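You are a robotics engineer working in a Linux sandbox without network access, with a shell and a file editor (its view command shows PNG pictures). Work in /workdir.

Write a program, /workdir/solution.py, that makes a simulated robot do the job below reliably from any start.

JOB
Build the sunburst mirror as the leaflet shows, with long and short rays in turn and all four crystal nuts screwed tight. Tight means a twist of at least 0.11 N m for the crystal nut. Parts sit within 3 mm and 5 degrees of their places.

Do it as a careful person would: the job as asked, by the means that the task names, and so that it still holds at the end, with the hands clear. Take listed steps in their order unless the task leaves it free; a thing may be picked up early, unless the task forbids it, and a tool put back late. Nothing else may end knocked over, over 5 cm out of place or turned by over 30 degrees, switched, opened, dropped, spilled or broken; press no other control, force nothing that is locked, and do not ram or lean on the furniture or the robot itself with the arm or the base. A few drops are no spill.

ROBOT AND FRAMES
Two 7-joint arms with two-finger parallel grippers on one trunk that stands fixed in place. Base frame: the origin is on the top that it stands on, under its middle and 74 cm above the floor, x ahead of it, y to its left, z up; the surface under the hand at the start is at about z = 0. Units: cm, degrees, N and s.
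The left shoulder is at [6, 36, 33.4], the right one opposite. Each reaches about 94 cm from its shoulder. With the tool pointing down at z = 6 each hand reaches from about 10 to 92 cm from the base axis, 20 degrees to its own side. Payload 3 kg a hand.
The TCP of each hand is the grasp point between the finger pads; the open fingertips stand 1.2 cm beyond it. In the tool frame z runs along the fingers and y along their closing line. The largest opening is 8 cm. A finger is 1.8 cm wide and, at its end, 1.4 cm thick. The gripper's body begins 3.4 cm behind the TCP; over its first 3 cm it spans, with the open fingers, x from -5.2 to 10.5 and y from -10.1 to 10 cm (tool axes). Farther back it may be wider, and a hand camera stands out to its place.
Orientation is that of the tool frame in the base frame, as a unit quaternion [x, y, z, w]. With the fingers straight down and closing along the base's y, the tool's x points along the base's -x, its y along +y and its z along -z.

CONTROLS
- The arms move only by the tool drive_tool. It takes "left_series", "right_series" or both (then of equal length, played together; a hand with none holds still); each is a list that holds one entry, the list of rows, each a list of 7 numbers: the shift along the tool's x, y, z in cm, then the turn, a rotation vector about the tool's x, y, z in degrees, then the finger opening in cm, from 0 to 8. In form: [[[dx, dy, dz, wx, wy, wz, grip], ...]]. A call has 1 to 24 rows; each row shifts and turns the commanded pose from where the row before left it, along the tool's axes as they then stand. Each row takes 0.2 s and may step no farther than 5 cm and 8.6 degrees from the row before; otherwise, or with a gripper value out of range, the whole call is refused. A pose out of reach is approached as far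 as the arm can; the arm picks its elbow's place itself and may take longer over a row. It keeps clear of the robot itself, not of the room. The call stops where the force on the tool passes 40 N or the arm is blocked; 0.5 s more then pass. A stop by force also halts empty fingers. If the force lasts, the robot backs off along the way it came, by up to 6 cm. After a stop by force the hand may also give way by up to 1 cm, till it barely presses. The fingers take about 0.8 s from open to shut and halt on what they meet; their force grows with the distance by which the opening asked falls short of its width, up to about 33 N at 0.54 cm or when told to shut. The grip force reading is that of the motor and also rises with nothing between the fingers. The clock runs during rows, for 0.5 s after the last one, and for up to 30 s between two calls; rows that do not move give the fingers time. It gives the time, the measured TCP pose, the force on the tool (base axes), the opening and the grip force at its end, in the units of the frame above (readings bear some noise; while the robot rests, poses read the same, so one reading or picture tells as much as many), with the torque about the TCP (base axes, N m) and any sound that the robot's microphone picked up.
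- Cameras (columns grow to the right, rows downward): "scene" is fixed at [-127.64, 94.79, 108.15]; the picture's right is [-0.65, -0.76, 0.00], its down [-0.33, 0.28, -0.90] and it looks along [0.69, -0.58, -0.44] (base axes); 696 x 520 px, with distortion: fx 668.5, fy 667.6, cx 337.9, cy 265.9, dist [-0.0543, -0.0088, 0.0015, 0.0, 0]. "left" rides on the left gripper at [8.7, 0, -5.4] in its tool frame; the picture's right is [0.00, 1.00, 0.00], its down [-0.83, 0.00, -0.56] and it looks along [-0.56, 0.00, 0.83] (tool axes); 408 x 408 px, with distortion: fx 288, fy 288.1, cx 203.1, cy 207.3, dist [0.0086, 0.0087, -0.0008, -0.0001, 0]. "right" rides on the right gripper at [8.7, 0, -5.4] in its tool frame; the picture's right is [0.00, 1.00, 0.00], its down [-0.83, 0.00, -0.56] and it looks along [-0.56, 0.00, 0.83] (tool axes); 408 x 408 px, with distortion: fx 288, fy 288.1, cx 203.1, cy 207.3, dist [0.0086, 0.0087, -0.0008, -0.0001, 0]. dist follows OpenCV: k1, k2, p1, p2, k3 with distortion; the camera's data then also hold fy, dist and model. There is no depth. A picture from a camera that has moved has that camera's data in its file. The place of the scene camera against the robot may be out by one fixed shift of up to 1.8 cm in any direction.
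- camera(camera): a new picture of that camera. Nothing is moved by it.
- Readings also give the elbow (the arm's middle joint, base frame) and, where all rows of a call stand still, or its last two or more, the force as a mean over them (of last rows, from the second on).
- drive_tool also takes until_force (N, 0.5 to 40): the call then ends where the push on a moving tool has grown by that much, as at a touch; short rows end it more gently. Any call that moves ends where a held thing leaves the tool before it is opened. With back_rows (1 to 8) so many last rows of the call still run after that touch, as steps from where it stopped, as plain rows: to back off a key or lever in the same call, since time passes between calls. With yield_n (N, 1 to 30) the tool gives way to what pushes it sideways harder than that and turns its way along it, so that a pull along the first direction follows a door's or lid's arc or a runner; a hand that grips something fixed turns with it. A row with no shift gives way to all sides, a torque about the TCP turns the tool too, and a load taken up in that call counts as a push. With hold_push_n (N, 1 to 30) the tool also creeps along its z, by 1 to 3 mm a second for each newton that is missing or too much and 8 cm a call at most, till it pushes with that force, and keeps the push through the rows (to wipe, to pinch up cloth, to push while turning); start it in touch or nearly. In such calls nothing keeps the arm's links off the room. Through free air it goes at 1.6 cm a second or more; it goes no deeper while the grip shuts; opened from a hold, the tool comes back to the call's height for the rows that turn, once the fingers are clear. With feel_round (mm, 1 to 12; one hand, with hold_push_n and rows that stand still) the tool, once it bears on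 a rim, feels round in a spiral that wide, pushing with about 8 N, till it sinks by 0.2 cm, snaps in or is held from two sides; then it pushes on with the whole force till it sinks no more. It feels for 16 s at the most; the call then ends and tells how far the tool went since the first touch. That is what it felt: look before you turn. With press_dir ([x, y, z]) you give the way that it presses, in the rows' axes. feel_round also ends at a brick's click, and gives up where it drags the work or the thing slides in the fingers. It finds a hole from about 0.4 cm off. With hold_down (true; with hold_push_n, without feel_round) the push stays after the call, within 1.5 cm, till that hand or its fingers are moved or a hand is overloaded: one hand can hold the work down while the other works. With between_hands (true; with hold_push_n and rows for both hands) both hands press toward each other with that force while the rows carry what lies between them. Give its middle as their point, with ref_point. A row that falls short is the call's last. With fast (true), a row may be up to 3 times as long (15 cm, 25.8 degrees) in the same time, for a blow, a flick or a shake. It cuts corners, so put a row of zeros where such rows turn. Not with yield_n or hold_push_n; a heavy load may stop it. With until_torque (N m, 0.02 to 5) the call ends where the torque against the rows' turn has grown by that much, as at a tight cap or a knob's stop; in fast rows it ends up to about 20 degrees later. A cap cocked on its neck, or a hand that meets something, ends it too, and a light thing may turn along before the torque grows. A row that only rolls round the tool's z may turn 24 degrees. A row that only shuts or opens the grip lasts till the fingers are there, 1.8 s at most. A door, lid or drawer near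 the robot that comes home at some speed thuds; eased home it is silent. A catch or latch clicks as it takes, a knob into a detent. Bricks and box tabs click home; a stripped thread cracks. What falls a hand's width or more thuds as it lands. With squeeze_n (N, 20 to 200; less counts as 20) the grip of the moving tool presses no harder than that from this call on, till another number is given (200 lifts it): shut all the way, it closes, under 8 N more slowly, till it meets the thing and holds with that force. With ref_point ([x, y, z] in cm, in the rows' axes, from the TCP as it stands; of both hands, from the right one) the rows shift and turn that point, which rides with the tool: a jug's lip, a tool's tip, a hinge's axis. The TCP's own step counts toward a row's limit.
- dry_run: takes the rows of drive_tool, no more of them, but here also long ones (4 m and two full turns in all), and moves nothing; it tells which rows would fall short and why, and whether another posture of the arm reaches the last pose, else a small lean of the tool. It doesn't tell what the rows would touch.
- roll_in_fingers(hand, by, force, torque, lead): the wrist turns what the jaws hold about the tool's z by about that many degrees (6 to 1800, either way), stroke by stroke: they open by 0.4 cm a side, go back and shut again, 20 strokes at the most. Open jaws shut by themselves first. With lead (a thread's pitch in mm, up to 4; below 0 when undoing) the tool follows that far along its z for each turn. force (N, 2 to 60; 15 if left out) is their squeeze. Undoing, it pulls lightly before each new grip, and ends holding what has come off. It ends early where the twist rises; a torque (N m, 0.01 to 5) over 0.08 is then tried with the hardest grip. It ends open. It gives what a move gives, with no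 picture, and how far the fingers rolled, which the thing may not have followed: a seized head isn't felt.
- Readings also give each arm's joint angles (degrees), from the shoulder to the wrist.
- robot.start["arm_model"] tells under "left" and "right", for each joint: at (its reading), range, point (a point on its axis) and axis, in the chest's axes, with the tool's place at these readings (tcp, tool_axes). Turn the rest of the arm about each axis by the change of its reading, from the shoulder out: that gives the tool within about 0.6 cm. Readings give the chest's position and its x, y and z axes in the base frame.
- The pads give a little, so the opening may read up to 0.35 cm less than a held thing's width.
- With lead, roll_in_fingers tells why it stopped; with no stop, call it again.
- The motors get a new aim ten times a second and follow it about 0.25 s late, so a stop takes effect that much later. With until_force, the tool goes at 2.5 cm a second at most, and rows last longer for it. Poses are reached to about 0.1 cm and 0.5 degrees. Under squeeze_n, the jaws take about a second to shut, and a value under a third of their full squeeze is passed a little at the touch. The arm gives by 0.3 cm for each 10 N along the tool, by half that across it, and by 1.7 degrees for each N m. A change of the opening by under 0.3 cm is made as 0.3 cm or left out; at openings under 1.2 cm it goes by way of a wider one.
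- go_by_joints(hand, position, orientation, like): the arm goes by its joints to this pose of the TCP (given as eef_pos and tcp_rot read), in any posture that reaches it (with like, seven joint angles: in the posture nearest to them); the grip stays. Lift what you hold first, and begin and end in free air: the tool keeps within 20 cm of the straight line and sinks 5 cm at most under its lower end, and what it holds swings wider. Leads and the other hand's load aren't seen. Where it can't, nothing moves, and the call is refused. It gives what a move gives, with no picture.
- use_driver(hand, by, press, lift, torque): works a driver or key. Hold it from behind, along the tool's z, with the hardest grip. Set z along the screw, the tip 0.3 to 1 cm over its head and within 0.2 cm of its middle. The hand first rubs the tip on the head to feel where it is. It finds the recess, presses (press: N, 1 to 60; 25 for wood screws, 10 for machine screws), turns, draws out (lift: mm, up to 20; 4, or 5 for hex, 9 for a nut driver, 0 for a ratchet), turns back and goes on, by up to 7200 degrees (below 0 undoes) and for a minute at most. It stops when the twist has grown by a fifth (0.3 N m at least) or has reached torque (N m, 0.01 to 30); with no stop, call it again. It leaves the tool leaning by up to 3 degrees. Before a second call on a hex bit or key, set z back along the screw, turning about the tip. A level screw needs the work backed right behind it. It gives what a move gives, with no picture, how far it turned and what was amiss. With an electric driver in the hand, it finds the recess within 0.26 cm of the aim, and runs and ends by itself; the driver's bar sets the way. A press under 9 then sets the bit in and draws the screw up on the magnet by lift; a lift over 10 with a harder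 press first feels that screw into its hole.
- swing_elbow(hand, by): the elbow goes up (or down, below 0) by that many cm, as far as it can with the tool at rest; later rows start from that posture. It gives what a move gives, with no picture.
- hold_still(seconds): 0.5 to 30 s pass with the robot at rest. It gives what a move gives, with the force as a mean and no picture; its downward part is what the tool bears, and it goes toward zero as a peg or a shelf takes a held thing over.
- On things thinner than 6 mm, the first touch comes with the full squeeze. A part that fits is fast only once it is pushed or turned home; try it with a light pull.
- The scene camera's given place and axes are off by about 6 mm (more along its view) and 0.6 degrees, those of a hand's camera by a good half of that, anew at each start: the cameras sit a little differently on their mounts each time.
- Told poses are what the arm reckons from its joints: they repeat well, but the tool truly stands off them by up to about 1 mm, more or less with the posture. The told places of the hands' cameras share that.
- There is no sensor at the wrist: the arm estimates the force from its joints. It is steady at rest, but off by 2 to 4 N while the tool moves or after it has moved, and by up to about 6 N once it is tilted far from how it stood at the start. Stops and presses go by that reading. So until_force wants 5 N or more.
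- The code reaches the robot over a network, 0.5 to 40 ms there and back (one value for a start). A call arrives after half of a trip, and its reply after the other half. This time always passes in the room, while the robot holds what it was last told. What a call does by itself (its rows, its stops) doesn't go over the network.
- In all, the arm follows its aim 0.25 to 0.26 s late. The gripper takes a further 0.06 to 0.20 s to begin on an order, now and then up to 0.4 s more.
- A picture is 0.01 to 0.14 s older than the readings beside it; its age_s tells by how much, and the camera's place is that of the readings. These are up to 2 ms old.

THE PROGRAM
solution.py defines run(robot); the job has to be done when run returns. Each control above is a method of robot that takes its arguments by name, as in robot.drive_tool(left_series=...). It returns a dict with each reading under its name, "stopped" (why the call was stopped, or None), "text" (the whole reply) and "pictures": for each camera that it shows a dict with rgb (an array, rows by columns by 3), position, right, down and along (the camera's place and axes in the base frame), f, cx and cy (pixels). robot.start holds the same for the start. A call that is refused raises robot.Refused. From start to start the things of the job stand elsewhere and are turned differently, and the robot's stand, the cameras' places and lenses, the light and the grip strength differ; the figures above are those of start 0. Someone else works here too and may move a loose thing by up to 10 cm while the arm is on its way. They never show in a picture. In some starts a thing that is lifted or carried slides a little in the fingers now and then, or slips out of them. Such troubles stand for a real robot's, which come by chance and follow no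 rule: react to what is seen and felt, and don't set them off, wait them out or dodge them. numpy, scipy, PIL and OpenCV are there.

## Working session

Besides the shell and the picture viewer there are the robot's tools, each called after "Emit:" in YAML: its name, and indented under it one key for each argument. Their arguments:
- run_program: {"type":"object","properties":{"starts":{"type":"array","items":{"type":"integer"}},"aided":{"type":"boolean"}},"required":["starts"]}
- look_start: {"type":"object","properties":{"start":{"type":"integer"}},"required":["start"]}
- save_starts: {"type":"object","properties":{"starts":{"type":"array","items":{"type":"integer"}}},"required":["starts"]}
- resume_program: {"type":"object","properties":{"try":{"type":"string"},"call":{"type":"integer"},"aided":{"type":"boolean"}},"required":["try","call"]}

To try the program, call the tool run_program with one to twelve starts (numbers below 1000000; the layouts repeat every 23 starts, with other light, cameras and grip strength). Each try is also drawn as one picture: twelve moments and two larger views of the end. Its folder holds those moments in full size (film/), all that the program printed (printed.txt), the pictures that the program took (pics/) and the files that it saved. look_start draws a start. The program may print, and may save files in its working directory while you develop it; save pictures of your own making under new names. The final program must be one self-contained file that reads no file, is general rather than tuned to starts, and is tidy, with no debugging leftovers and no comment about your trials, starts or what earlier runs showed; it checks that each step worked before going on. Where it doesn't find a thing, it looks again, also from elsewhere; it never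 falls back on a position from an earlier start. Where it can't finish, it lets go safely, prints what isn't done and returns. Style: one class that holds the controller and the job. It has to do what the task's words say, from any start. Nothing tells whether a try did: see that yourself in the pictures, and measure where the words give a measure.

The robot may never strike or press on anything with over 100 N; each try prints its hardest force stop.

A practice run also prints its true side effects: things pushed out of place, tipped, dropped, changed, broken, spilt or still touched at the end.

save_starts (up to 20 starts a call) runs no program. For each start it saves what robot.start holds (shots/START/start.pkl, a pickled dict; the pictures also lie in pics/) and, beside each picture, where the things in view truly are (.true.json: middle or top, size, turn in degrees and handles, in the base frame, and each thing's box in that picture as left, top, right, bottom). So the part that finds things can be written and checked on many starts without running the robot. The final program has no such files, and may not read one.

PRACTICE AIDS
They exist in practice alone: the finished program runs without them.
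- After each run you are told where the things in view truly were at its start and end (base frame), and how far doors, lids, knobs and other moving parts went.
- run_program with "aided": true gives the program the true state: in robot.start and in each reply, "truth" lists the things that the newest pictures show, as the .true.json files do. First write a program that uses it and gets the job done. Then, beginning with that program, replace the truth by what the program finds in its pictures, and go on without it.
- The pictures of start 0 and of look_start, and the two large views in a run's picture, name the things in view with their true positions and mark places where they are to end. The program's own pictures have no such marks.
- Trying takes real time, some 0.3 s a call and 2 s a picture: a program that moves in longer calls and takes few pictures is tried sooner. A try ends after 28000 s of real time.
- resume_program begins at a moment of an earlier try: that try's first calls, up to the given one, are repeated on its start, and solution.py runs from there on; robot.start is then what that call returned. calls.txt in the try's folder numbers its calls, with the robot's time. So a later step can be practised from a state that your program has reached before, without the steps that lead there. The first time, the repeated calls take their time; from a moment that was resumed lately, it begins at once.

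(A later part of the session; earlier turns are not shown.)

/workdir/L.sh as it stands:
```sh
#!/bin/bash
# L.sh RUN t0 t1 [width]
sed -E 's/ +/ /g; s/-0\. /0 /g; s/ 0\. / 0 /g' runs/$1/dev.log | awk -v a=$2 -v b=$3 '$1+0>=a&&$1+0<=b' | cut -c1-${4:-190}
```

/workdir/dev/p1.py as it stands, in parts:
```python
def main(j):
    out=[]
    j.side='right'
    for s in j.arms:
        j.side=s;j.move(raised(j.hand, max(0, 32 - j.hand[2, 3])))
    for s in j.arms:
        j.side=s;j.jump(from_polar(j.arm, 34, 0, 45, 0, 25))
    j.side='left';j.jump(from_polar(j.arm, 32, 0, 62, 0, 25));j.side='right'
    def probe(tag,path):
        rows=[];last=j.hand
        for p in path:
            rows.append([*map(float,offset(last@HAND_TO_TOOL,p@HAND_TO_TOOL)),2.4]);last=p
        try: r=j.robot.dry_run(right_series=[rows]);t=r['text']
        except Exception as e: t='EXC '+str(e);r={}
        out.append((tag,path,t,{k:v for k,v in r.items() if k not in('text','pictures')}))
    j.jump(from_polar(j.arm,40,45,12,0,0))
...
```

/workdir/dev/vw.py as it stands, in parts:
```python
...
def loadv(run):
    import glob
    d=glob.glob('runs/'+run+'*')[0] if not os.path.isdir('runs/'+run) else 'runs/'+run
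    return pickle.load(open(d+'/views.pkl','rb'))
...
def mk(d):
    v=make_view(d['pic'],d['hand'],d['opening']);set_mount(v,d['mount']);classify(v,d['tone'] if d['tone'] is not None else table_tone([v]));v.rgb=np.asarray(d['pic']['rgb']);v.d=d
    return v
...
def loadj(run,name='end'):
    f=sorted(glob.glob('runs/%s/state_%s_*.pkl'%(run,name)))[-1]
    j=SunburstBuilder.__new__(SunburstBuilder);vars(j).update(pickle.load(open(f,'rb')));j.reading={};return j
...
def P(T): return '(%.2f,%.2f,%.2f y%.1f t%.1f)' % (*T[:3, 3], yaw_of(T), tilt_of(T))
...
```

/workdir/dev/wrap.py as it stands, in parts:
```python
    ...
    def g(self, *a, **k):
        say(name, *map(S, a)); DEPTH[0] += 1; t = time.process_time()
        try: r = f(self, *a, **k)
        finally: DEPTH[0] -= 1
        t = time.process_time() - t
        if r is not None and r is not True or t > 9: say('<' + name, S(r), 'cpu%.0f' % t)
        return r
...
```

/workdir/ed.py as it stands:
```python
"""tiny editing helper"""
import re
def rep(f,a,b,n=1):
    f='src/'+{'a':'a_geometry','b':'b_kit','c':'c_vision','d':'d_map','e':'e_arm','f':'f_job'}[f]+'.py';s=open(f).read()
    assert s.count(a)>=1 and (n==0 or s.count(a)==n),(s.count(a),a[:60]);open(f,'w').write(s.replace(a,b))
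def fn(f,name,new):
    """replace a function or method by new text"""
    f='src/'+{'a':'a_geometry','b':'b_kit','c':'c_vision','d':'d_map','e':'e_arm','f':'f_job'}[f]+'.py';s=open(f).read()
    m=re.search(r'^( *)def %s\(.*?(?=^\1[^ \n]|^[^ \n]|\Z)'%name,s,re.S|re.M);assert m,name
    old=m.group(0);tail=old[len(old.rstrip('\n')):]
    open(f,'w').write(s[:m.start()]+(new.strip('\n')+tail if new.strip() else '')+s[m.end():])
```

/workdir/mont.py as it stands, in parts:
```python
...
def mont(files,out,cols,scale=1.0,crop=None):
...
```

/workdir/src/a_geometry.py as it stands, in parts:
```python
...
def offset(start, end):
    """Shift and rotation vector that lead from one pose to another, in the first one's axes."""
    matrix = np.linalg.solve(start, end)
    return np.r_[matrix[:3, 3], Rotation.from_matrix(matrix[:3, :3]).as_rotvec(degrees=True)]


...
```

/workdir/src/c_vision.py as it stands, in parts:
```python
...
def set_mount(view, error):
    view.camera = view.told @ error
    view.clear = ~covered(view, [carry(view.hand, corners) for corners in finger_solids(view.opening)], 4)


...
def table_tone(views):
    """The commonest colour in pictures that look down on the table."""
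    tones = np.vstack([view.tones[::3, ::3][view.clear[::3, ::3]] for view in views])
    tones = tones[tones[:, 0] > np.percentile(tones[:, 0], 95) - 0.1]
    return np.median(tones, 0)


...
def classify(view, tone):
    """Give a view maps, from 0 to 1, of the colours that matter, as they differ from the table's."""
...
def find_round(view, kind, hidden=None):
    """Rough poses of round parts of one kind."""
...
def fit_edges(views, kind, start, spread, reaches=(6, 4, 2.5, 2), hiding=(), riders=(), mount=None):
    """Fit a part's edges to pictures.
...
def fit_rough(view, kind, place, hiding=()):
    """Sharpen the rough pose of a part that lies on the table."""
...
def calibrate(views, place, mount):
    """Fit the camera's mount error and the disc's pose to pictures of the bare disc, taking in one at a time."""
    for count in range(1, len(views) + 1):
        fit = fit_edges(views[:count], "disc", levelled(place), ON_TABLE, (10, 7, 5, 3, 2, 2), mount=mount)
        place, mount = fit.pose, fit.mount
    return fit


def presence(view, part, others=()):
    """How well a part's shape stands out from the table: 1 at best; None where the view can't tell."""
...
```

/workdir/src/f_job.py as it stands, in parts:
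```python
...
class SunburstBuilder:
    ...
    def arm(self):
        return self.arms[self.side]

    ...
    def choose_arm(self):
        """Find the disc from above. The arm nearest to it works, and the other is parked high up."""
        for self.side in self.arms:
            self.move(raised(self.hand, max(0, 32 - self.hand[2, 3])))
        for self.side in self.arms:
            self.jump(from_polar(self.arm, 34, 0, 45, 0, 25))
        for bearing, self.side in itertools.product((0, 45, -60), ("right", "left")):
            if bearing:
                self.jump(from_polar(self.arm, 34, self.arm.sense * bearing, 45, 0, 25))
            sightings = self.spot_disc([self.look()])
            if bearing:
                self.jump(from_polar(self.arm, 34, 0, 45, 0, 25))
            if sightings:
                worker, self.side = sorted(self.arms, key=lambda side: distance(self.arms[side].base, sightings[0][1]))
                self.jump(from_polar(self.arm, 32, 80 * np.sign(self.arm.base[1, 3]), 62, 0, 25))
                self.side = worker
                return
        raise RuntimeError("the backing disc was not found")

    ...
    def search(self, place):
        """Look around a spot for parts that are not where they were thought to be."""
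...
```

View /workdir/runs/016_start39/film.png

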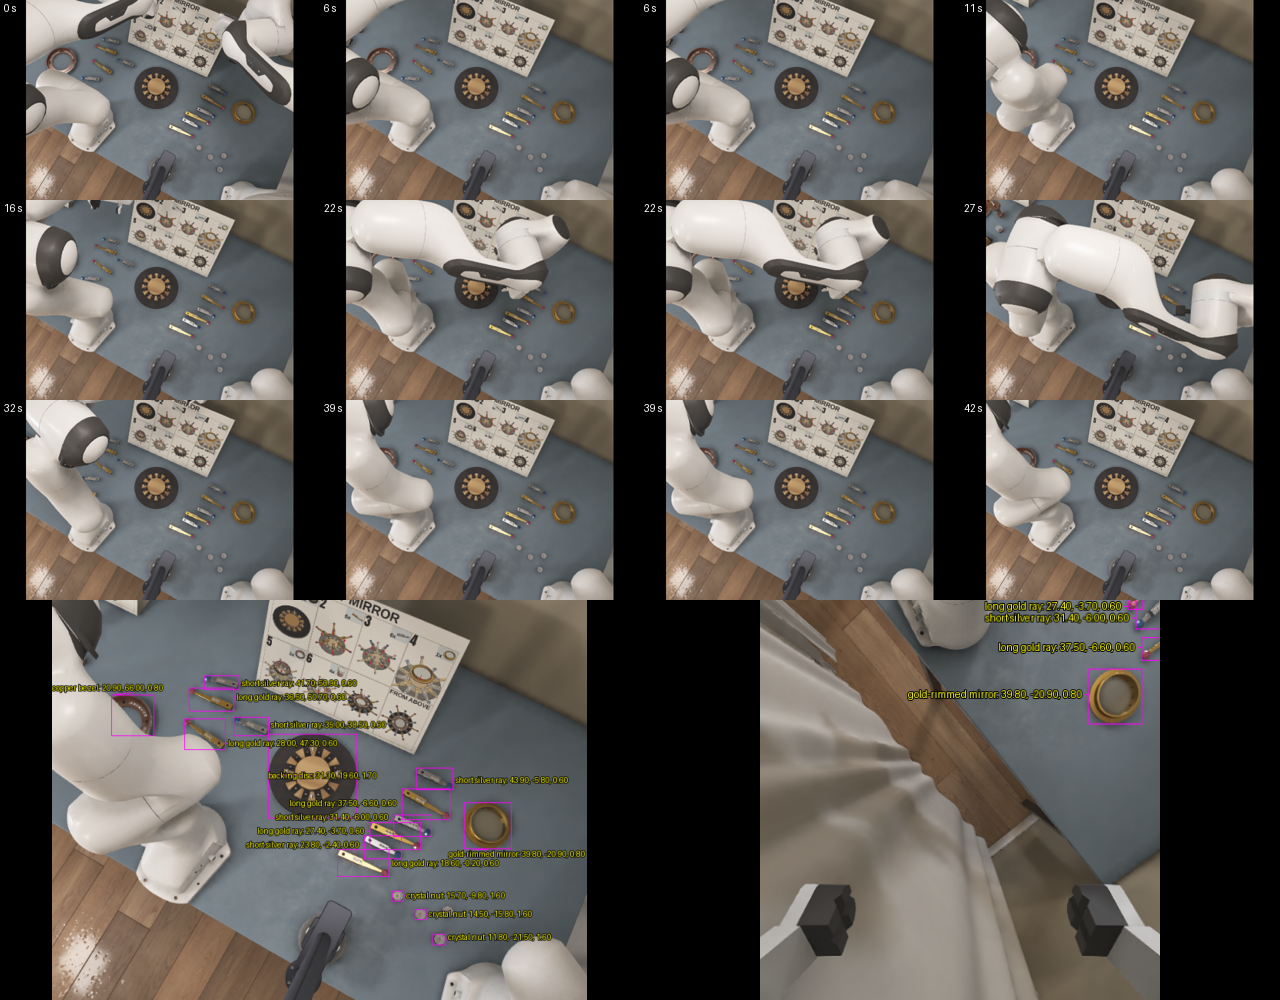

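```bash
cd /workdir && export OMP_NUM_THREADS=1 OPENBLAS_NUM_THREADS=1
cat > /tmp/e.py <<'E'
import sys;sys.path.insert(0,'.')
from ed import *
rep('f','32, 80 * np.sign(self.arm.base[1, 3]), 62','32, 0, 62')
E
python /tmp/e.py; cat > /tmp/a.py <<'E'
__name__='x'
exec(open('dev/vw.py').read())
V=loadv('016_start39');vs=[mk(d) for d in V[2:14]]
t=table_tone(vs);print(t,[table_tone([v]).round(2).tolist() for v in vs])
ims=[]
for i in (1,2,3,4):
    v=vs[i];classify(v,t);ims+= [v.rgb,np.uint8(255*np.dstack([v.maps['warm'],v.maps['dark'],v.maps['solid']]))]
    print(i,[(P(p),presence(v,SimpleNamespace(kind='disc',pose=p)),fit_rough(v,'disc',p).quality) for p in find_round(v,'disc')])
mont(ims,'v/a.png',4,1)
E
python /tmp/a.py
```

```text
[0.1  0.01 4.77] [[0.10999999940395355, 0.009999999776482582, 4.940000057220459], [0.10999999940395355, 0.009999999776482582, 4.789999961853027], [0.10000000149011612, 0.009999999776482582, 4.75], [0.10000000149011612, 0.009999999776482582, 4.769999980926514], [0.10000000149011612, 0.019999999552965164, 4.71999979019165], [0.10000000149011612, 0.009999999776482582, 4.78000020980835], [0.10000000149011612, 0.019999999552965164, 4.590000152587891], [0.09000000357627869, 0.019999999552965164, 4.519999980926514], [0.10000000149011612, 0.009999999776482582, 4.679999828338623], [0.10000000149011612, 0.019999999552965164, 4.760000228881836], [0.10000000149011612, 0.009999999776482582, 4.78000020980835], [0.10999999940395355, 0.009999999776482582, 4.920000076293945]]
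1 []
2 [('(31.67,19.76,0.00 y0.0 t0.0)', None, np.float64(0.3464566929133858))]
3 [('(30.90,19.57,0.00 y0.0 t0.0)', np.float32(0.90806246), np.float64(0.4198717948717949))]
4 [('(31.40,20.24,0.00 y0.0 t0.0)', np.float32(0.9468994), np.float64(0.34615384615384615))]
```

View /workdir/v/a.png

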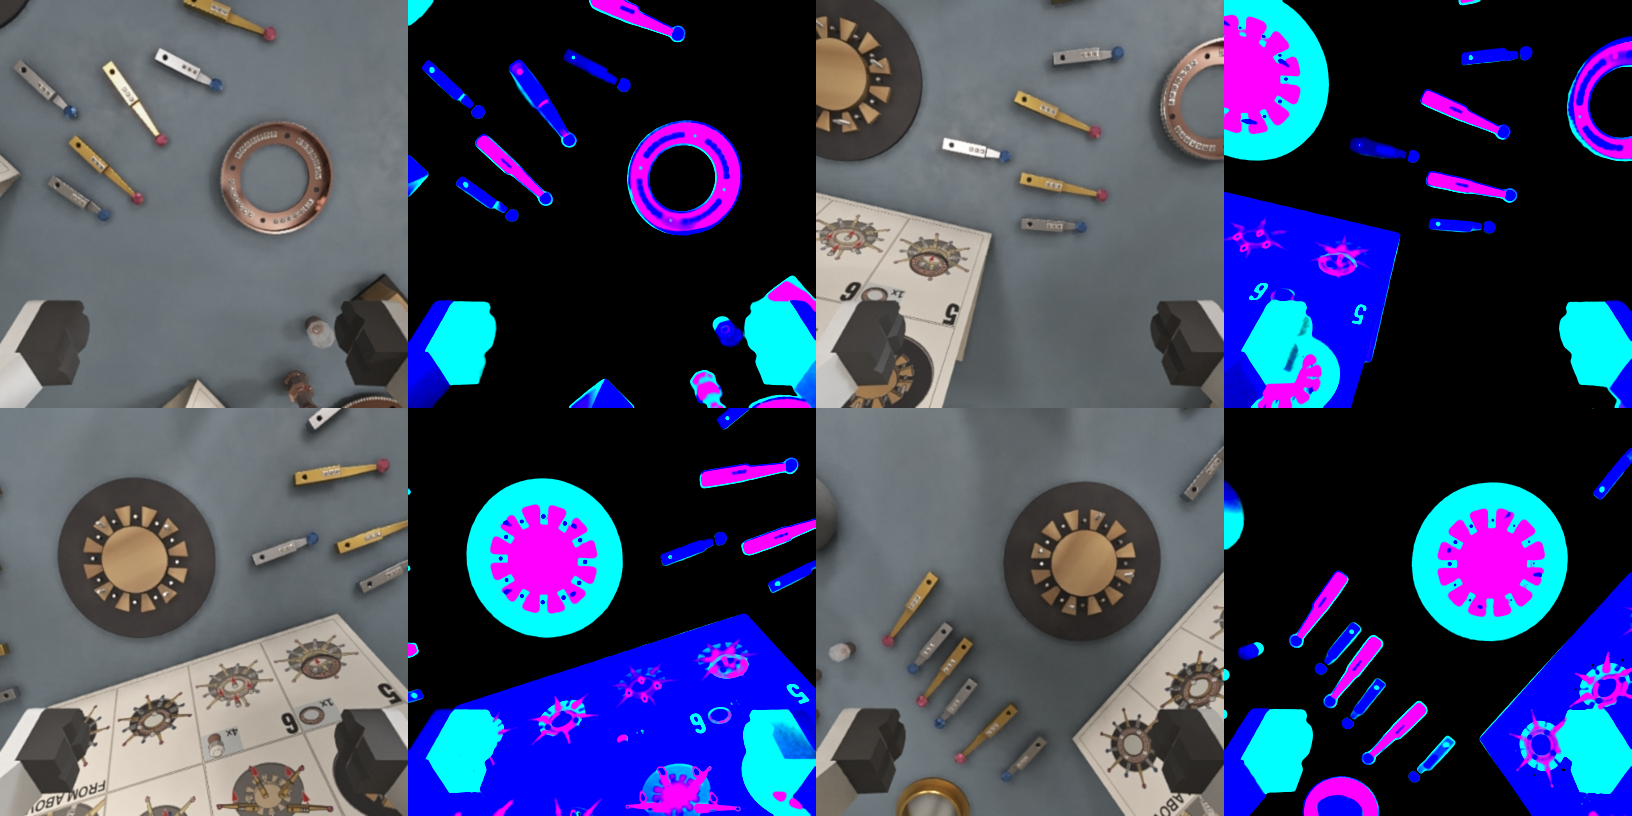

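```bash
cd /workdir && export OMP_NUM_THREADS=1 OPENBLAS_NUM_THREADS=1 && cat > /tmp/a.py <<'E'
__name__='x'
exec(open('dev/vw.py').read())
V=loadv('016_start39');vs=[mk(d) for d in V[2:14]]
t=table_tone(vs)
for i in (2,3,4):
    v=vs[i];classify(v,t)
    for p in find_round(v,'disc'):
        p1=fit_edges([v],'disc',p,(1,1,1,.01,.01,.01),(5,3)).pose;print(P(p1))
        f=fit_rough(v,'disc',p);print(i,P(f.pose),f.quality,end=' ');g=calibrate([v],f.pose,np.eye(4));print(P(g.pose),g.quality,offset(np.eye(4),g.mount));set_mount(v,np.eye(4))
for r in sorted(glob.glob('runs/016*')):
    try: j=loadj(r[5:],'end');print(r,offset(np.eye(4),j.mount),j.tone)
    except Exception as e: pass
E
python /tmp/a.py; ./L.sh 016_start35 800 1100 170 | grep -v -E ' fit (stud|long|short)' | awk '/add nut/{f=1} f' | head -120
```

```text
(31.65,19.77,0.15 y0.0 t0.0)
2 (31.59,19.68,-0.00 y6.8 t0.0) 0.3464566929133858 (31.12,19.90,0.00 y-0.8 t0.0) 0.7631578947368421 [-0.09 -0.    0.8  -0.47  0.36 -0.12]
(30.90,20.06,1.20 y-0.0 t0.0)
3 (30.83,19.63,0.00 y12.4 t0.0) 0.4198717948717949 (30.97,20.00,0.00 y12.2 t0.0) 0.9967948717948718 [-0.1  -0.15  1.15 -0.15  0.09  0.  ]
(31.18,20.17,1.25 y-0.0 t0.0)
4 (31.39,20.24,0.00 y11.9 t0.0) 0.34615384615384615 (31.19,20.13,0.00 y12.1 t0.0) 1.0 [ 0.06 -0.14  1.19 -0.05 -0.14 -0.01]
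runs/016_start24 [-0.48 -0.25  0.31  0.   -0.49 -0.25] [0.16 0.03 4.78]
runs/016_start25 [ 0.37 -0.08 -0.22  0.2  -0.8   0.54] [0.01 0.05 4.74]
runs/016_start27 [ 0.06  0.09 -0.3  -0.3  -0.1  -0.1 ] [0.2  0.   4.92]
runs/016_start29 [-0.06  0.44 -0.06  0.08 -0.02  0.37] [0.18 0.04 4.85]
runs/016_start30 [ 0.08  0.01 -0.28 -0.01  0.13  0.01] [0.04 0.03 4.78]
runs/016_start31 [-0.15 -0.05  0.22 -0.36  0.26 -0.28] [0.13 0.02 4.9 ]
runs/016_start35 [ 0.13 -0.14 -0.08  0.1   0.05 -0.16] [0.17 0.01 4.97]
runs/016_start38 [ 0.07  0.04 -0.34  0.22  0.08  0.  ] [0.06 0.04 4.74]
runs/016_start40 [0.04 0.08 0.18 0.23 0.17 0.16] [ 0.17 -0.    4.76]
runs/016_start43 [-0.17  0.37 -0.48 -0.14  0.28  0.05] [0.08 0.01 4.94]
runs/016_start44 [-0.15  0.04 -0.17 -0.16  0.    0.19] [ 0.18 -0.01  4.88]
 818.1 add nut
 818.1 pick nut(30.40,-76.00,0.00 y-2.8 t0.0)
 823.9 .552 drive 24 (30.39,-75.93,8.65 y-70.3 t0.3) w3.37 F [-0.9, 0.5, -0.7] T 0.05 q [ 20 -39 142 -10] 
 823.9 recognise nut(30.40,-76.00,0.00 y-2.8 t0.0)
 823.9 look v155
 823.9 fit nut q0.39 n66 d [-0.06 -0.01 0 0. 0 0.79] (30.63,-77.03,0.00 y31.0 t0.0) 
 823.9 fit nut q0.35 n63 d [-0.03 -0.16 0 0 0 1.09] (30.26,-75.38,-0.00 y34.3 t0.0) 
 823.9 fit nut q0.73 n64 d [-0.01 0.03 0 0. 0 4.15] (30.48,-76.13,0.00 y31.3 t0.0) 
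 823.9 <recognise True cpu0
 825.2 .554 drive 3 (30.55,-76.17,5.14 y-81.1 t0.2) w3.37 F [-0.7, 1.2, -0.3] T 0.01 q [ 26 -34 139 -5] 
 827.1 .555 drive 7 (30.50,-76.07,2.85 y-81.5 t0.4) w3.37 F [-0.4, 0.3, 0.5] T 0.02 q [ 30 -30 138 -9] 
 828.3 .556 drive 2 (30.50,-76.08,2.85 y-81.5 t0.4) w1.95 F [-0.3, 0.4, 0.7] T 0.04 q [ 30 -30 138 -9] 
 829.4 .557 drive 3 (30.46,-76.09,5.11 y-81.0 t0.3) w1.95 F [-0.2, -0.4, -0.7] T -0.05 q [ 26 -34 140 -6] 
 829.4 put_in
 830.4 .558 swing (30.43,-76.20,5.17 y-81.0 t0.3) w1.95 F [-0.5, -0.4, -1.2] T -0.05 q [ 24 -28 140 -1] | right hand out of reach, approached as far as the arm can: row 1
 835.9 .559 drive 24 (44.47,2.38,7.02 y6.7 t0.2) w1.95 F [-1.6, -1.5, -1.5] T -0.01 q [ 25 1 128 38] 
 836.6 .560 drive 1 (44.52,2.41,7.02 y6.7 t0.1) w1.95 F [-1.3, -0.9, -1.9] T -0.03 q [ 26 1 128 38] 
 836.6 line_up (5.51,1.48,2.63 y15.0 t0.0) 1.5499999999999998 0.4
 836.6 look v156
 836.6 measure_held v156
 836.6 fit nut q0.79 n38 d [ 0.01 -0.01 0.04 0.05 -0.05 -0.04] (44.56,2.42,4.21 y74.1 t0.2) 
 836.6 fit disc q0.90 n118 d [-0.05 0.04 -0.03 0.01 0.01 -0.16] (42.98,-3.19,-0.03 y59.0 t0.0) 
 837.7 .562 drive 2 (44.50,2.21,6.78 y6.7 t0.1) w1.95 F [-1.4, 0.1, -0.7] T 0.0 q [ 26 1 128 38] 
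 837.7 line_up (5.51,1.48,2.63 y15.0 t0.0) 1.2999999999999998 0.12
 837.7 look v157
 837.7 measure_held v157
 837.7 fit nut q0.78 n36 d [ 0.02 0.06 0.03 0.24 0.01 -0.1 ] (44.49,2.25,4.00 y74.0 t0.4) 
 837.7 fit disc q0.92 n111 d [ 0.02 0.01 -0.03 0.01 0.01 -0.02] (42.99,-3.17,-0.03 y59.0 t0.0) 
 837.7 sink (5.51,1.48,2.63 y15.0 t0.0)
 839.8 .564 drive 8 (44.49,2.28,5.88 y6.7 t0.3) w1.95 F [-0.7, -0.5, -0.1] T 0.03 q [ 27 0 128 39] stopped in row 7 (right hand): the force on the tool changed by as much
 839.8 <sink True cpu0
 839.8 screw_on (5.51,1.48,2.63 y15.0 t0.0)
 867.6 .565 roll_ (44.50,2.28,5.84 y6.3 t0.9) w3.19 F [-1.4, -0.9, 0.5] T -0.03 q [ 27 -3 128 38] | stops so far: 2, the hardest at 40 N fingers rolled: 360.0 strokes: 4
 868.6 .566 drive 2 (44.62,2.27,5.70 y6.3 t0.4) w3.48 F [-1.6, -0.3, 0.5] T 0.0 q [ 27 -2 128 36] 
 896.7 .567 roll_ (44.58,2.27,5.62 y6.1 t0.5) w3.17 F [-0.9, -0.2, -1.2] T -0.08 q [ 27 -3 128 36] | stops so far: 2, the hardest at 40 N fingers rolled: 360.0 strokes: 4
 898.2 .568 drive 2 (44.58,2.27,5.61 y6.1 t0.5) w3.47 F [-0.9, -0.1, -1.0] T -0.09 q [ 27 -3 128 36] 
 926.2 .569 roll_ (44.56,2.27,5.62 y6.2 t0.5) w3.17 F [-0.6, -0.3, -1.0] T 0.16 q [ 28 -3 128 35] | stops so far: 2, the hardest at 40 N fingers rolled: 360.0 strokes: 4
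 927.1 .570 drive 2 (44.55,2.28,5.61 y6.2 t0.3) w3.47 F [-0.5, -0.6, -1.3] T 0.03 q [ 28 -4 128 36] 
 954.9 .571 roll_ (44.51,2.28,5.63 y5.7 t0.6) w3.17 F [-0.8, 0.4, -0.1] T 0.03 q [ 27 -4 128 37] | stops so far: 2, the hardest at 40 N fingers rolled: 360.0 strokes: 4
 955.8 .572 drive 2 (44.64,2.29,5.64 y5.7 t0.4) w3.47 F [-1.1, 0.2, -0.3] T 0.03 q [ 28 -3 128 37] 
 984.4 .573 roll_ (44.49,2.27,5.57 y5.4 t0.3) w3.17 F [-1.1, -1.7, -1.0] T -0.06 q [ 28 -3 128 38] | stops so far: 2, the hardest at 40 N fingers rolled: 360.0 strokes: 4
 985.4 .574 drive 2 (44.57,2.32,5.70 y5.4 t0.3) w3.47 F [-2.0, -2.1, -0.9] T -0.09 q [ 27 -3 127 38] 
1013.7 .575 roll_ (44.49,2.26,5.66 y5.6 t0.4) w3.17 F [-1.5, -1.2, -1.6] T 0.07 q [ 27 -4 128 37] | stops so far: 2, the hardest at 40 N fingers rolled: 360.0 strokes: 4
1014.7 .576 drive 2 (44.52,2.22,5.78 y5.5 t0.5) w3.47 F [-1.0, -0.7, -1.5] T 0.03 q [ 27 -3 128 36] 
1041.2 .577 roll_ (44.51,2.22,5.77 y-35.3 t0.2) w3.16 F [-0.3, 0.1, -0.5] T -0.11 q [ 28 -12 128 71] the twist at the wrist rose to the torque asked for | stops so far: 2
1042.1 .578 drive 2 (44.53,2.31,5.66 y-35.3 t0.2) w3.46 F [-1.1, 0.1, -0.3] T -0.08 q [ 28 -12 128 71] 
1053.9 .579 roll_ (44.50,2.25,5.61 y-39.2 t0.1) w3.17 F [0.4, -0.4, 0.2] T -0.01 q [ 28 -12 128 74] the twist at the wrist rose to the torque asked for | stops so far: 2,
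1054.9 .580 drive 2 (44.50,2.25,5.61 y-39.2 t0.1) w3.47 F [0.3, -0.2, 0.0] T 0.0 q [ 28 -12 128 74] 
1056.2 .581 drive 4 (44.46,2.22,10.63 y-39.2 t0.1) w3.47 F [-1.2, -0.4, -2.4] T 0.02 q [ 21 -14 129 77] 
1056.2 check_seated nut(44.49,2.25,4.00 y74.0 t0.4)
1056.2 look v158
1056.2 fit disc q0.84 n177 d [-0.1 0.02 -0.02 0 0.03 0.12] (42.92,-3.25,-0.02 y59.1 t0.0) 
1056.2 fit nut q0.89 n64 d [ 0.04 0.01 0 -0.01 0.01 0.04] (44.48,2.28,2.61 y74.2 t0.0) 
1056.2 <check_seated True cpu0
1056.2 <put_in True cpu1
1056.2 add nut
1056.2 pick nut(30.40,-81.61,0.00 y0.8 t0.0)
1062.1 .583 drive 24 (29.00,-78.22,8.90 y-111.2 t0.0) w3.47 F [-0.8, 0.9, -0.9] T -0.03 q [ 23 -45 139 24] 
1063.1 .584 drive 2 (30.89,-81.65,8.85 y-111.2 t0.1) w3.47 F [-0.7, 0.8, -0.7] T -0.17 q [ 28 -43 131 24] 
1064.0 .585 drive 2 (30.41,-81.69,8.96 y-111.8 t0.1) w3.47 F [0.4, -0.3, -0.6] T -0.16 q [ 28 -43 132 24] 
1064.0 recognise nut(30.40,-81.61,0.00 y0.8 t0.0)
1064.0 look v159
1064.0 fit nut q0.42 n64 d [ 0.14 0.06 0 0 0 0.11] (30.33,-82.06,0.00 y13.0 t0.0) 
1064.0 fit nut q0.30 n56 d [ 0.03 -0.03 0 0 0 -2.81] (30.82,-80.76,-0.00 y1.0 t0.0) 
1064.0 fit nut q0.62 n64 d [ 0.03 0.02 0 0. 0 -2.26] (30.42,-81.71,0.00 y13.6 t0.0) 
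1064.0 search (30.40,-81.61,0.00 y0.8 t0.0)
1065.5 .587 swing (30.39,-81.64,8.91 y-111.6 t0.1) w3.47 F [0.4, 0.7, -2.0] T -0.14 q [ 22 -23 133 37] | right hand out of reach, approached as far as the arm can: row 1 
1067.7 .588 drive 8 (32.72,-86.01,20.02 y-62.2 t25.0) w3.47 F [0.3, 0.9, -0.3] T 0.01 q [ 27 -17 99 -5] 
1067.7 look v160
1067.7 fit disc q0.00 n0 d [ 0 0 0 0. 0 -0.] (42.92,-3.25,0.00 y59.1 t0.0) 
1067.7 <recognise False cpu1
1067.7 <pick False cpu1
1067.7 pick nut(30.43,-81.67,0.00 y3.0 t0.0)
1069.5 .590 drive 4 (30.48,-81.70,8.93 y-64.3 t0.5) w3.47 F [-0.2, -1.7, 0.0] T 0.01 q [ 20 -13 133 -6] 
1069.5 recognise nut(30.43,-81.67,0.00 y3.0 t0.0)
1069.5 look v161
1069.5 fit nut q0.70 n64 d [ 0.01 0.05 0 0. 0 -2.47] (30.44,-81.72,0.00 y12.5 t0.0) 
1069.5 fit nut q0.66 n64 d [ 0.01 0.03 0 0. 0 -4.43] (30.44,-81.72,0.00 y13.6 t0.0) 
1069.5 <recognise True cpu0
1070.9 .592 drive 3 (30.44,-81.79,5.05 y-55.2 t0.3) w3.47 F [-0.3, -1.4, 1.6] T 0.0 q [ 26 -10 132 -15] 
1072.8 .593 drive 7 (30.46,-81.66,2.99 y-54.7 t0.1) w3.47 F [-1.1, -1.3, 1.0] T 0.01 q [ 29 -9 132 -16] 
1074.1 .594 drive 2 (30.47,-81.66,2.95 y-54.7 t0.1) w1.95 F [-0.6, -0.2, -0.1] T 0.01 q [ 29 -9 132 -16] 
1075.3 .595 drive 3 (30.34,-81.69,5.05 y-55.3 t0.1) w1.95 F [-1.5, -0.4, -2.0] T -0.1 q [ 26 -10 132 -15] 
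1075.3 put_in
1080.9 .596 drive 24 (35.88,-16.13,6.92 y77.5 t0.2) w1.95 F [-0.9, -0.6, -0.6] T 0.1 q [ 8 27 162 -32] 
1082.6 .597 drive 6 (37.13,-1.74,7.05 y96.9 t0.2) w1.96 F [-5.6, -2.5, -2.0] T 0.13 q [ 20 29 143 -30] 
1082.6 line_up (-1.48,5.51,2.63 y105.0 t0.0) 1.5499999999999998 0.4
1082.6 look v162
1082.6 measure_held v162
1082.6 fit nut q0.67 n36 d [ 0.15 -0.11 0 0.04 -0.1 0.02] (37.00,-1.57,4.06 y164.4 t0.3) 
1082.6 fit disc q0.22 n98 d [ 0.21 -0.02 0.01 0 0. -0.57] (43.05,-3.07,0.01 y58.6 t0.0) 
1082.6 <line_up False cpu0
1082.6 park
1085.0 .599 drive 5 (21.71,-1.32,5.28 y66.0 t0.1) w1.96 F [-0.9, 0.1, -1.0] T 0.09 q [ 14 22 157 21] 
1085.0 look v163
1085.0 measure_held v163
1085.0 fit nut q0.57 n35 d [-0.02 -0.02 0.01 0.26 0.15 -0.02] (21.73,-1.10,2.31 y133.5 t0.2) 
1085.0 <measure_held False cpu0
1086.0 .601 drive 2 (21.48,-1.32,3.97 y66.0 t0.1) w1.96 F [-0.6, -0.6, -0.3] T 0.14 q [ 17 18 156 24] 
1087.7 .602 drive 6 (21.41,-1.31,2.98 y66.0 t0.1) w1.96 F [-0.3, -0.1, 0.1] T 0.11 q [ 19 14 155 27] 
1088.9 .603 drive 2 (21.42,-1.31,2.97 y66.0 t0.1) w3.35 F [-0.6, -0.1, 0.3] T 0.11 q [ 19 14 155 27] 
1090.2 .604 drive 4 (21.36,-1.29,7.94 y66.0 t0.1) w3.35 F [-0.3, 0.7, -1.8] T 0.1 q [ 8 32 159 12] 
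1090.2 find_disc
1092.6 .605 drive 9 (46.67,0.10,22.04 y41.5 t25.2) w3.35 F [-2.0, -1.1, -3.0] T 0.0 q [ 23 24 104 6] 
1092.6 look v164
1092.6 fit disc q0.85 n120 d [-0.21 0.26 0 0 0. 0 ] (44.98,-2.22,-0.00 y59.1 t0.0) 
1092.6 fit disc q0.93 n379 d [ 0.02 -0.01 -0.03 0.01 0.02 0.04] (45.00,-2.22,-0.03 y54.2 t0.0) 
1092.6 pick nut(21.45,-1.09,0.00 y133.5 t0.0)
1096.1 .607 drive 8 (21.43,-1.09,8.89 y66.2 t0.3) w3.35 F [0.3, 0.6, 0.2] T -0.01 q [ 6 34 159 9] 
1096.1 recognise nut(21.45,-1.09,0.00 y133.5 t0.0)
1096.1 look v165
1096.1 fit nut q0.51 n57 d [ 0.05 0.1 0 0 0. 2.79] (21.11,-1.74,-0.00 y172.3 t0.0) 
1096.1 fit nut q0.72 n64 d [0 0.02 0 0. 0 -4.22] (21.39,-1.19,0.00 y135.3 t0.0) 
1096.1 <recognise True cpu0
1097.2 .609 drive 2 (21.44,-1.13,5.04 y67.6 t0.3) w3.35 F [0.4, -0.5, 1.3] T 0.03 q [ 15 23 157 21] 
1099.1 .610 drive 7 (21.42,-1.19,2.92 y67.4 t0.5) w3.35 F [-0.3, 0.7, 0.8] T -0.03 q [ 19 16 155 25] 
```

```bash
cd /workdir && cat > nuts.py <<'E'
import sys,re,glob
for r in sys.argv[1:]:
    out=[]
    for l in open(f'runs/{r}/dev.log'):
        if re.search(r' screw_on \(| tighten',l): out.append([' '.join(l.split()[1:5])])
        m=re.search(r'roll_.*?\(([-\d.]+),([-\d.]+),([-\d.]+) .*rolled: ([-\d.]+)',l)
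        if m: out[-1].append('%s%s'%(round(float(m[4])),'T' if 'twist' in l else ''))
    print(r);[print('  ',*o) for o in out]
E
python nuts.py 016_start27 016_start24 016_start29 016_start35 016_start31 016_start44 014_start4 014_start1 014_start8 013_start0 012_start0; grep -h -E 'fit (bezel|mirror)' runs/016_start27/dev.log | tail -8 | sed -E 's/ +/ /g'
```

```text
016_start27
   screw_on (-1.48,5.51,2.63 y105.0 t0.0) 360 360 360 360 360 360 247T 2T
   screw_on (5.51,1.48,2.63 y15.0 t0.0) 360 360 360 216T 2T
   screw_on (-5.51,-1.48,2.63 y-165.0 t0.0) 360 360 360 39T 56T 1T
   screw_on (1.48,-5.51,2.63 y-75.0 t0.0) 360 72T 2T
016_start24
   screw_on (-1.48,5.51,2.63 y105.0 t0.0) 360 360 360 360 360 360 254T 2T
   screw_on (5.51,1.48,2.63 y15.0 t0.0) 360 360 170T 17T
   screw_on (-5.51,-1.48,2.63 y-165.0 t0.0) 360 360 239T 69T 213T 37T
   screw_on (1.48,-5.51,2.63 y-75.0 t0.0) 50T 2T
016_start29
   screw_on (-1.48,5.51,2.63 y105.0 t0.0) 360 360 360 360 360 360 229T 2T
   screw_on (5.51,1.48,2.63 y15.0 t0.0) 360 360 360 23T 2T
   screw_on (-5.51,-1.48,2.63 y-165.0 t0.0) 360 360 360 360 17T 2T
   screw_on (1.48,-5.51,2.63 y-75.0 t0.0) 360 184T 2T
016_start35
   screw_on (5.51,1.48,2.63 y15.0 t0.0) 360 360 360 360 360 360 214T 2T
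016_start31
   screw_on (5.51,1.48,2.63 y15.0 t0.0) 360 360 360 360 360 360 207T 2T
016_start44
   screw_on (5.51,1.48,2.63 y15.0 t0.0) 360 360 360 360 360 360 217T 21T
014_start4
   screw_on (-1.48,5.51,2.63 y105.0 t0.0) 1030 825 0 0 0 0 0 0 0
014_start1
014_start8
 558.3 fit mirror q0.65 n60 d [-0. 0. -0.02 -0. 0.02 0. ] (46.96,-2.59,1.96 y71.0 t0.1) 
 560.8 fit mirror q0.92 n132 d [ 0.1 0.13 -0.03 0.01 0.07 0.29] (46.89,-2.47,1.91 y71.1 t0.1) 
 562.6 fit bezel q0.96 n224 d [-0.13 -0.11 0.01 0. -0. 0.3 ] (21.54,8.34,0.01 y10.4 t0.0) 
 562.6 fit bezel q0.97 n223 d [-0.01 -0. 0.01 0. -0. 0.31] (21.54,8.33,0.02 y10.5 t0.0) 
 571.4 fit bezel q0.96 n100 d [-0.02 0.08 0.02 -0.09 0.2 -0.62] (47.04,-2.51,4.09 y-49.8 t0.3) 
 572.5 fit bezel q0.98 n99 d [ 0.03 -0.01 0.01 -0.13 0.03 0.1 ] (46.93,-2.68,3.98 y-49.3 t0.2) 
 575.6 fit bezel q0.64 n98 d [ 0.04 -0.06 -0.01 -0.07 0.01 0.45] (46.98,-2.73,2.22 y-49.0 t0.0) 
 578.1 fit bezel q0.73 n207 d [ 0.07 -0.06 -0. -0.01 0.04 -0.07] (46.93,-2.73,2.21 y-49.3 t0.0) Traceback (most recent call last):
  File "/workdir/nuts.py", line 7, in <module>
    if m: out[-1].append('%s%s'%(round(float(m[4])),'T' if 'twist' in l else ''))
          ~~~^^^^
IndexError: list index out of range
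```

```bash
cd /workdir && export OMP_NUM_THREADS=1 OPENBLAS_NUM_THREADS=1 && python dev/vw.py 016_start35 156 158 162 164 raw; ls runs/016_start27/film
```

```text
00_0s.png
01_37s.png
02_88s.png
03_127s.png
04_181s.png
05_259s.png
06_358s.png
07_500s.png
08_735s.png
09_886s.png
10_1058s.png
11_1235s.png
```

View /workdir/v/a.png

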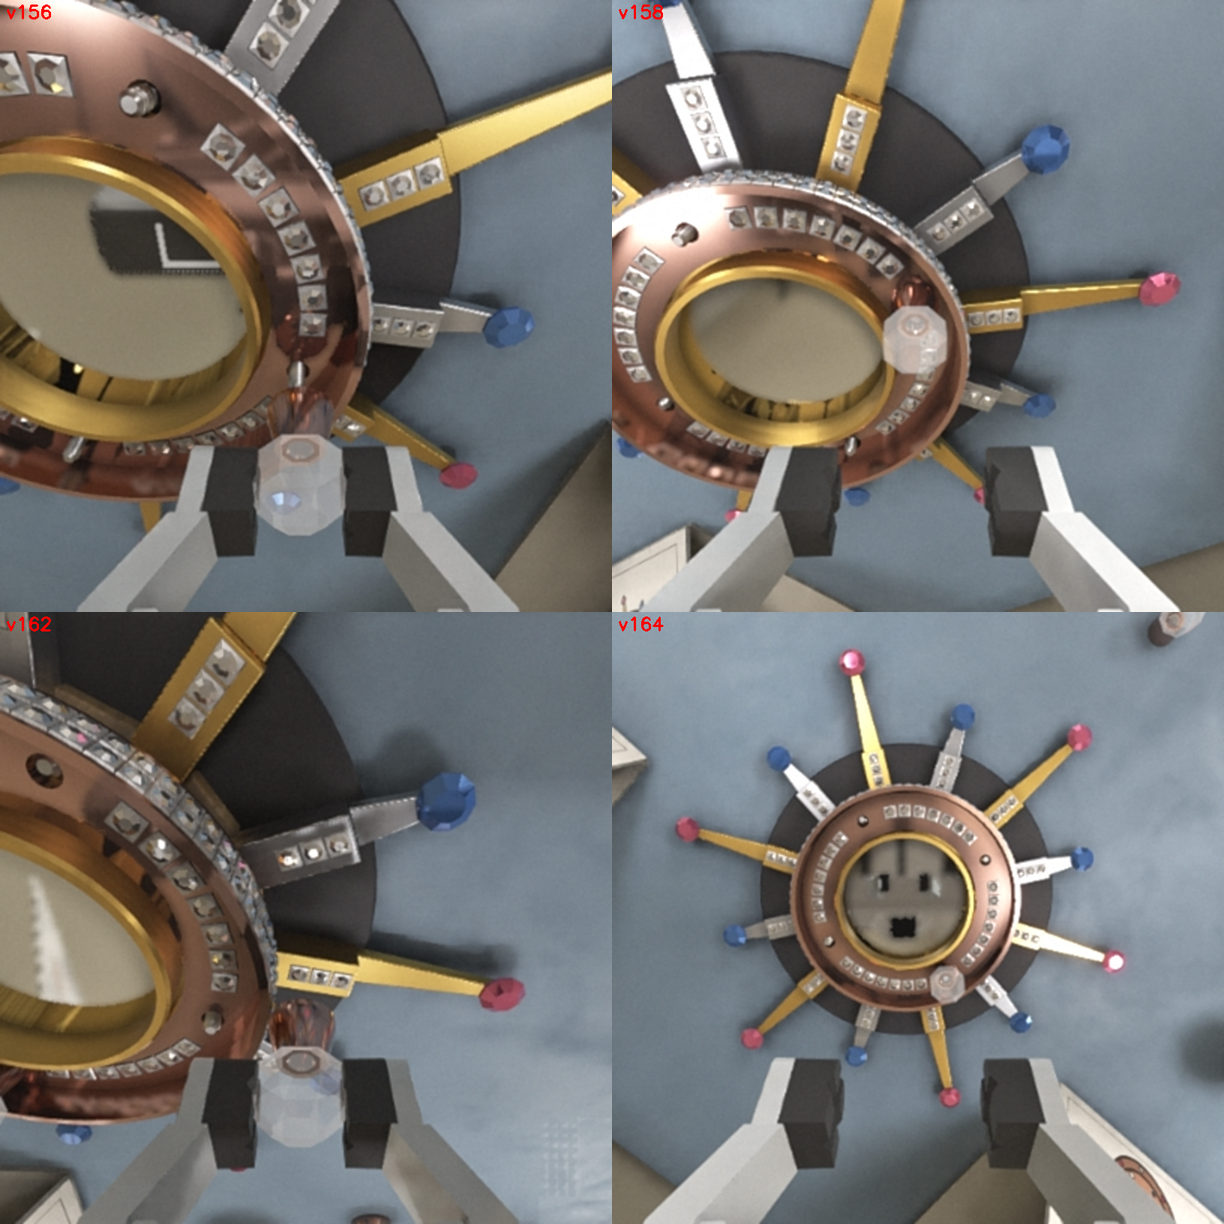

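```bash
cd /workdir; cat > ev.py <<'E'
"""short event list of a run: only the unusual things"""
import sys,re
for r in sys.argv[1:]:
    print('==',r);out=[]
    for l in open(f'runs/{r}/dev.log'):
        l=re.sub(' +',' ',l.strip());t=l.split(' ')[0]
        m=re.match(r'[\d.]+ (<?\w+)(.*)',l)
        if m and m[1] in('park','search','draw_out','slide_disc','find_disc','survey','rise','free_up','add','tighten','turn_over'):
            out.append(m[1][:5]+('' if m[1]!='add' else m[2][1])+'@%d'%float(t))
        elif m and m[1][0]=='<' and m[2].startswith(' False') and m[1] not in('<pick','<line_up'): out.append('!'+m[1][1:8])
        elif 'passed its limit' in l: out.append('F'+re.search(r'limit at (\d+)',l)[1])
        elif 'blocked' in l: out.append('BLK')
    print(re.sub(r'(add\w@\d+ )(?:add\w@\d+ )+(add\w@\d+)',r'\1.. \2',' '.join(out)))
E
python ev.py 016_start{25,38,40,27,24,29,31} | cut -c1-1500
```

```text
== 016_start25
surve@10 park@84 park@100 park@115 park@131 park@147 slide@156 find_@179 addl@195 park@209 find_@218 addl@238 park@248 find_@261 park@273 find_@280 park@292 find_@300 park@312 find_@321 park@334 find_@341 park@353 find_@361 park@373 find_@381 park@393 find_@400 park@413 find_@420 park@436 park@451 find_@459 addl@478 park@496 find_@506 park@519 find_@529 addl@549 park@571 find_@579 addl@600 addl@617 rise@637 park@642 adds@676 rise@676 park@698 find_@706 adds@725 park@735 find_@742 park@755 find_@762 !sink adds@784 rise@795
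== 016_start38
surve@10 park@82 park@97 park@115 park@130 park@148 slide@161 find_@186 addl@204 .. addl@271 rise@283 addl@302 free_@304 draw_@304 searc@316 addl@347 free_@347 draw_@347 searc@367 free_@369 draw_@369 searc@380 park@388 adds@420 .. adds@495 rise@506 adds@526 free_@528 draw_@528 searc@544 free_@545 draw_@545 searc@556 rise@563 surve@565 addm@640 addb@668 rise@668 surve@670
== 016_start40
F66 surve@8 BLK park@90 park@109 park@124 park@142 park@163 park@185 park@209 slide@222 find_@243 addl@262 .. addl@357 free_@357 draw_@357 F53 F40 searc@368 free_@370 draw_@370 F56 F51 searc@379 addl@398 free_@398 draw_@398 F40 F40 searc@410 free_@414 draw_@414 searc@430 rise@438 surve@440 free_@491 draw_@491 !draw_ou draw_@491 !draw_ou draw_@491 !draw_ou draw_@491 !draw_ou draw_@491 !draw_ou free_@491 !free_up
== 016_start27
surve@10 park@84 park@101 park@116 park@134 park@152 slide@161 find_@185 addl@201 .. addl@308 park@329 adds@360 .. adds@472 free_@472 draw_@472 searc@489 free_@490 draw_@490 searc@501 !sink addm@532 .. addn@578 park@594 find_@602 addn@837 .. addn@1132 park@1144 !check_s !put_in
== 016_start24
surve@10 searc@77 !recogni park@87 park@104 park@119 park@134 park@152 slide@160 find_@186 addl@202 .. adds@471 park@487 addm@524 rise@524 addb@558 .. addn@1117 park@1129
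== 016_start29
surve@9 park@81 park@96 park@115 park@130 park@148 park@168 slide@181 find_@206 addl@224 .. addl@317 free_@317 park@333 addl@362 free_@362 draw_@362 searc@379 adds@410 .. adds@524 free_@524 draw_@524 searc@541 free_@543 draw_@543 searc@552 addm@586 rise@586 addb@622 .. addn@882 !measure park@902 find_@911 addn@1059 addn@1235
== 016_start31
surve@10 park@89 park@107 park@135 park@154 park@170 slide@179 find_@199 addl@216 .. addl@331 free_@331 free_@331 !clear_a draw_@331 searc@349 free_@350 free_@350 !clear_a draw_@350 searc@361 adds@390 .. adds@493 free_@493 draw_@493 searc@508 park@517 addm@545 .. addn@834 !measure park@855 !measure F45 find_@863 free_@867 !free_up
```

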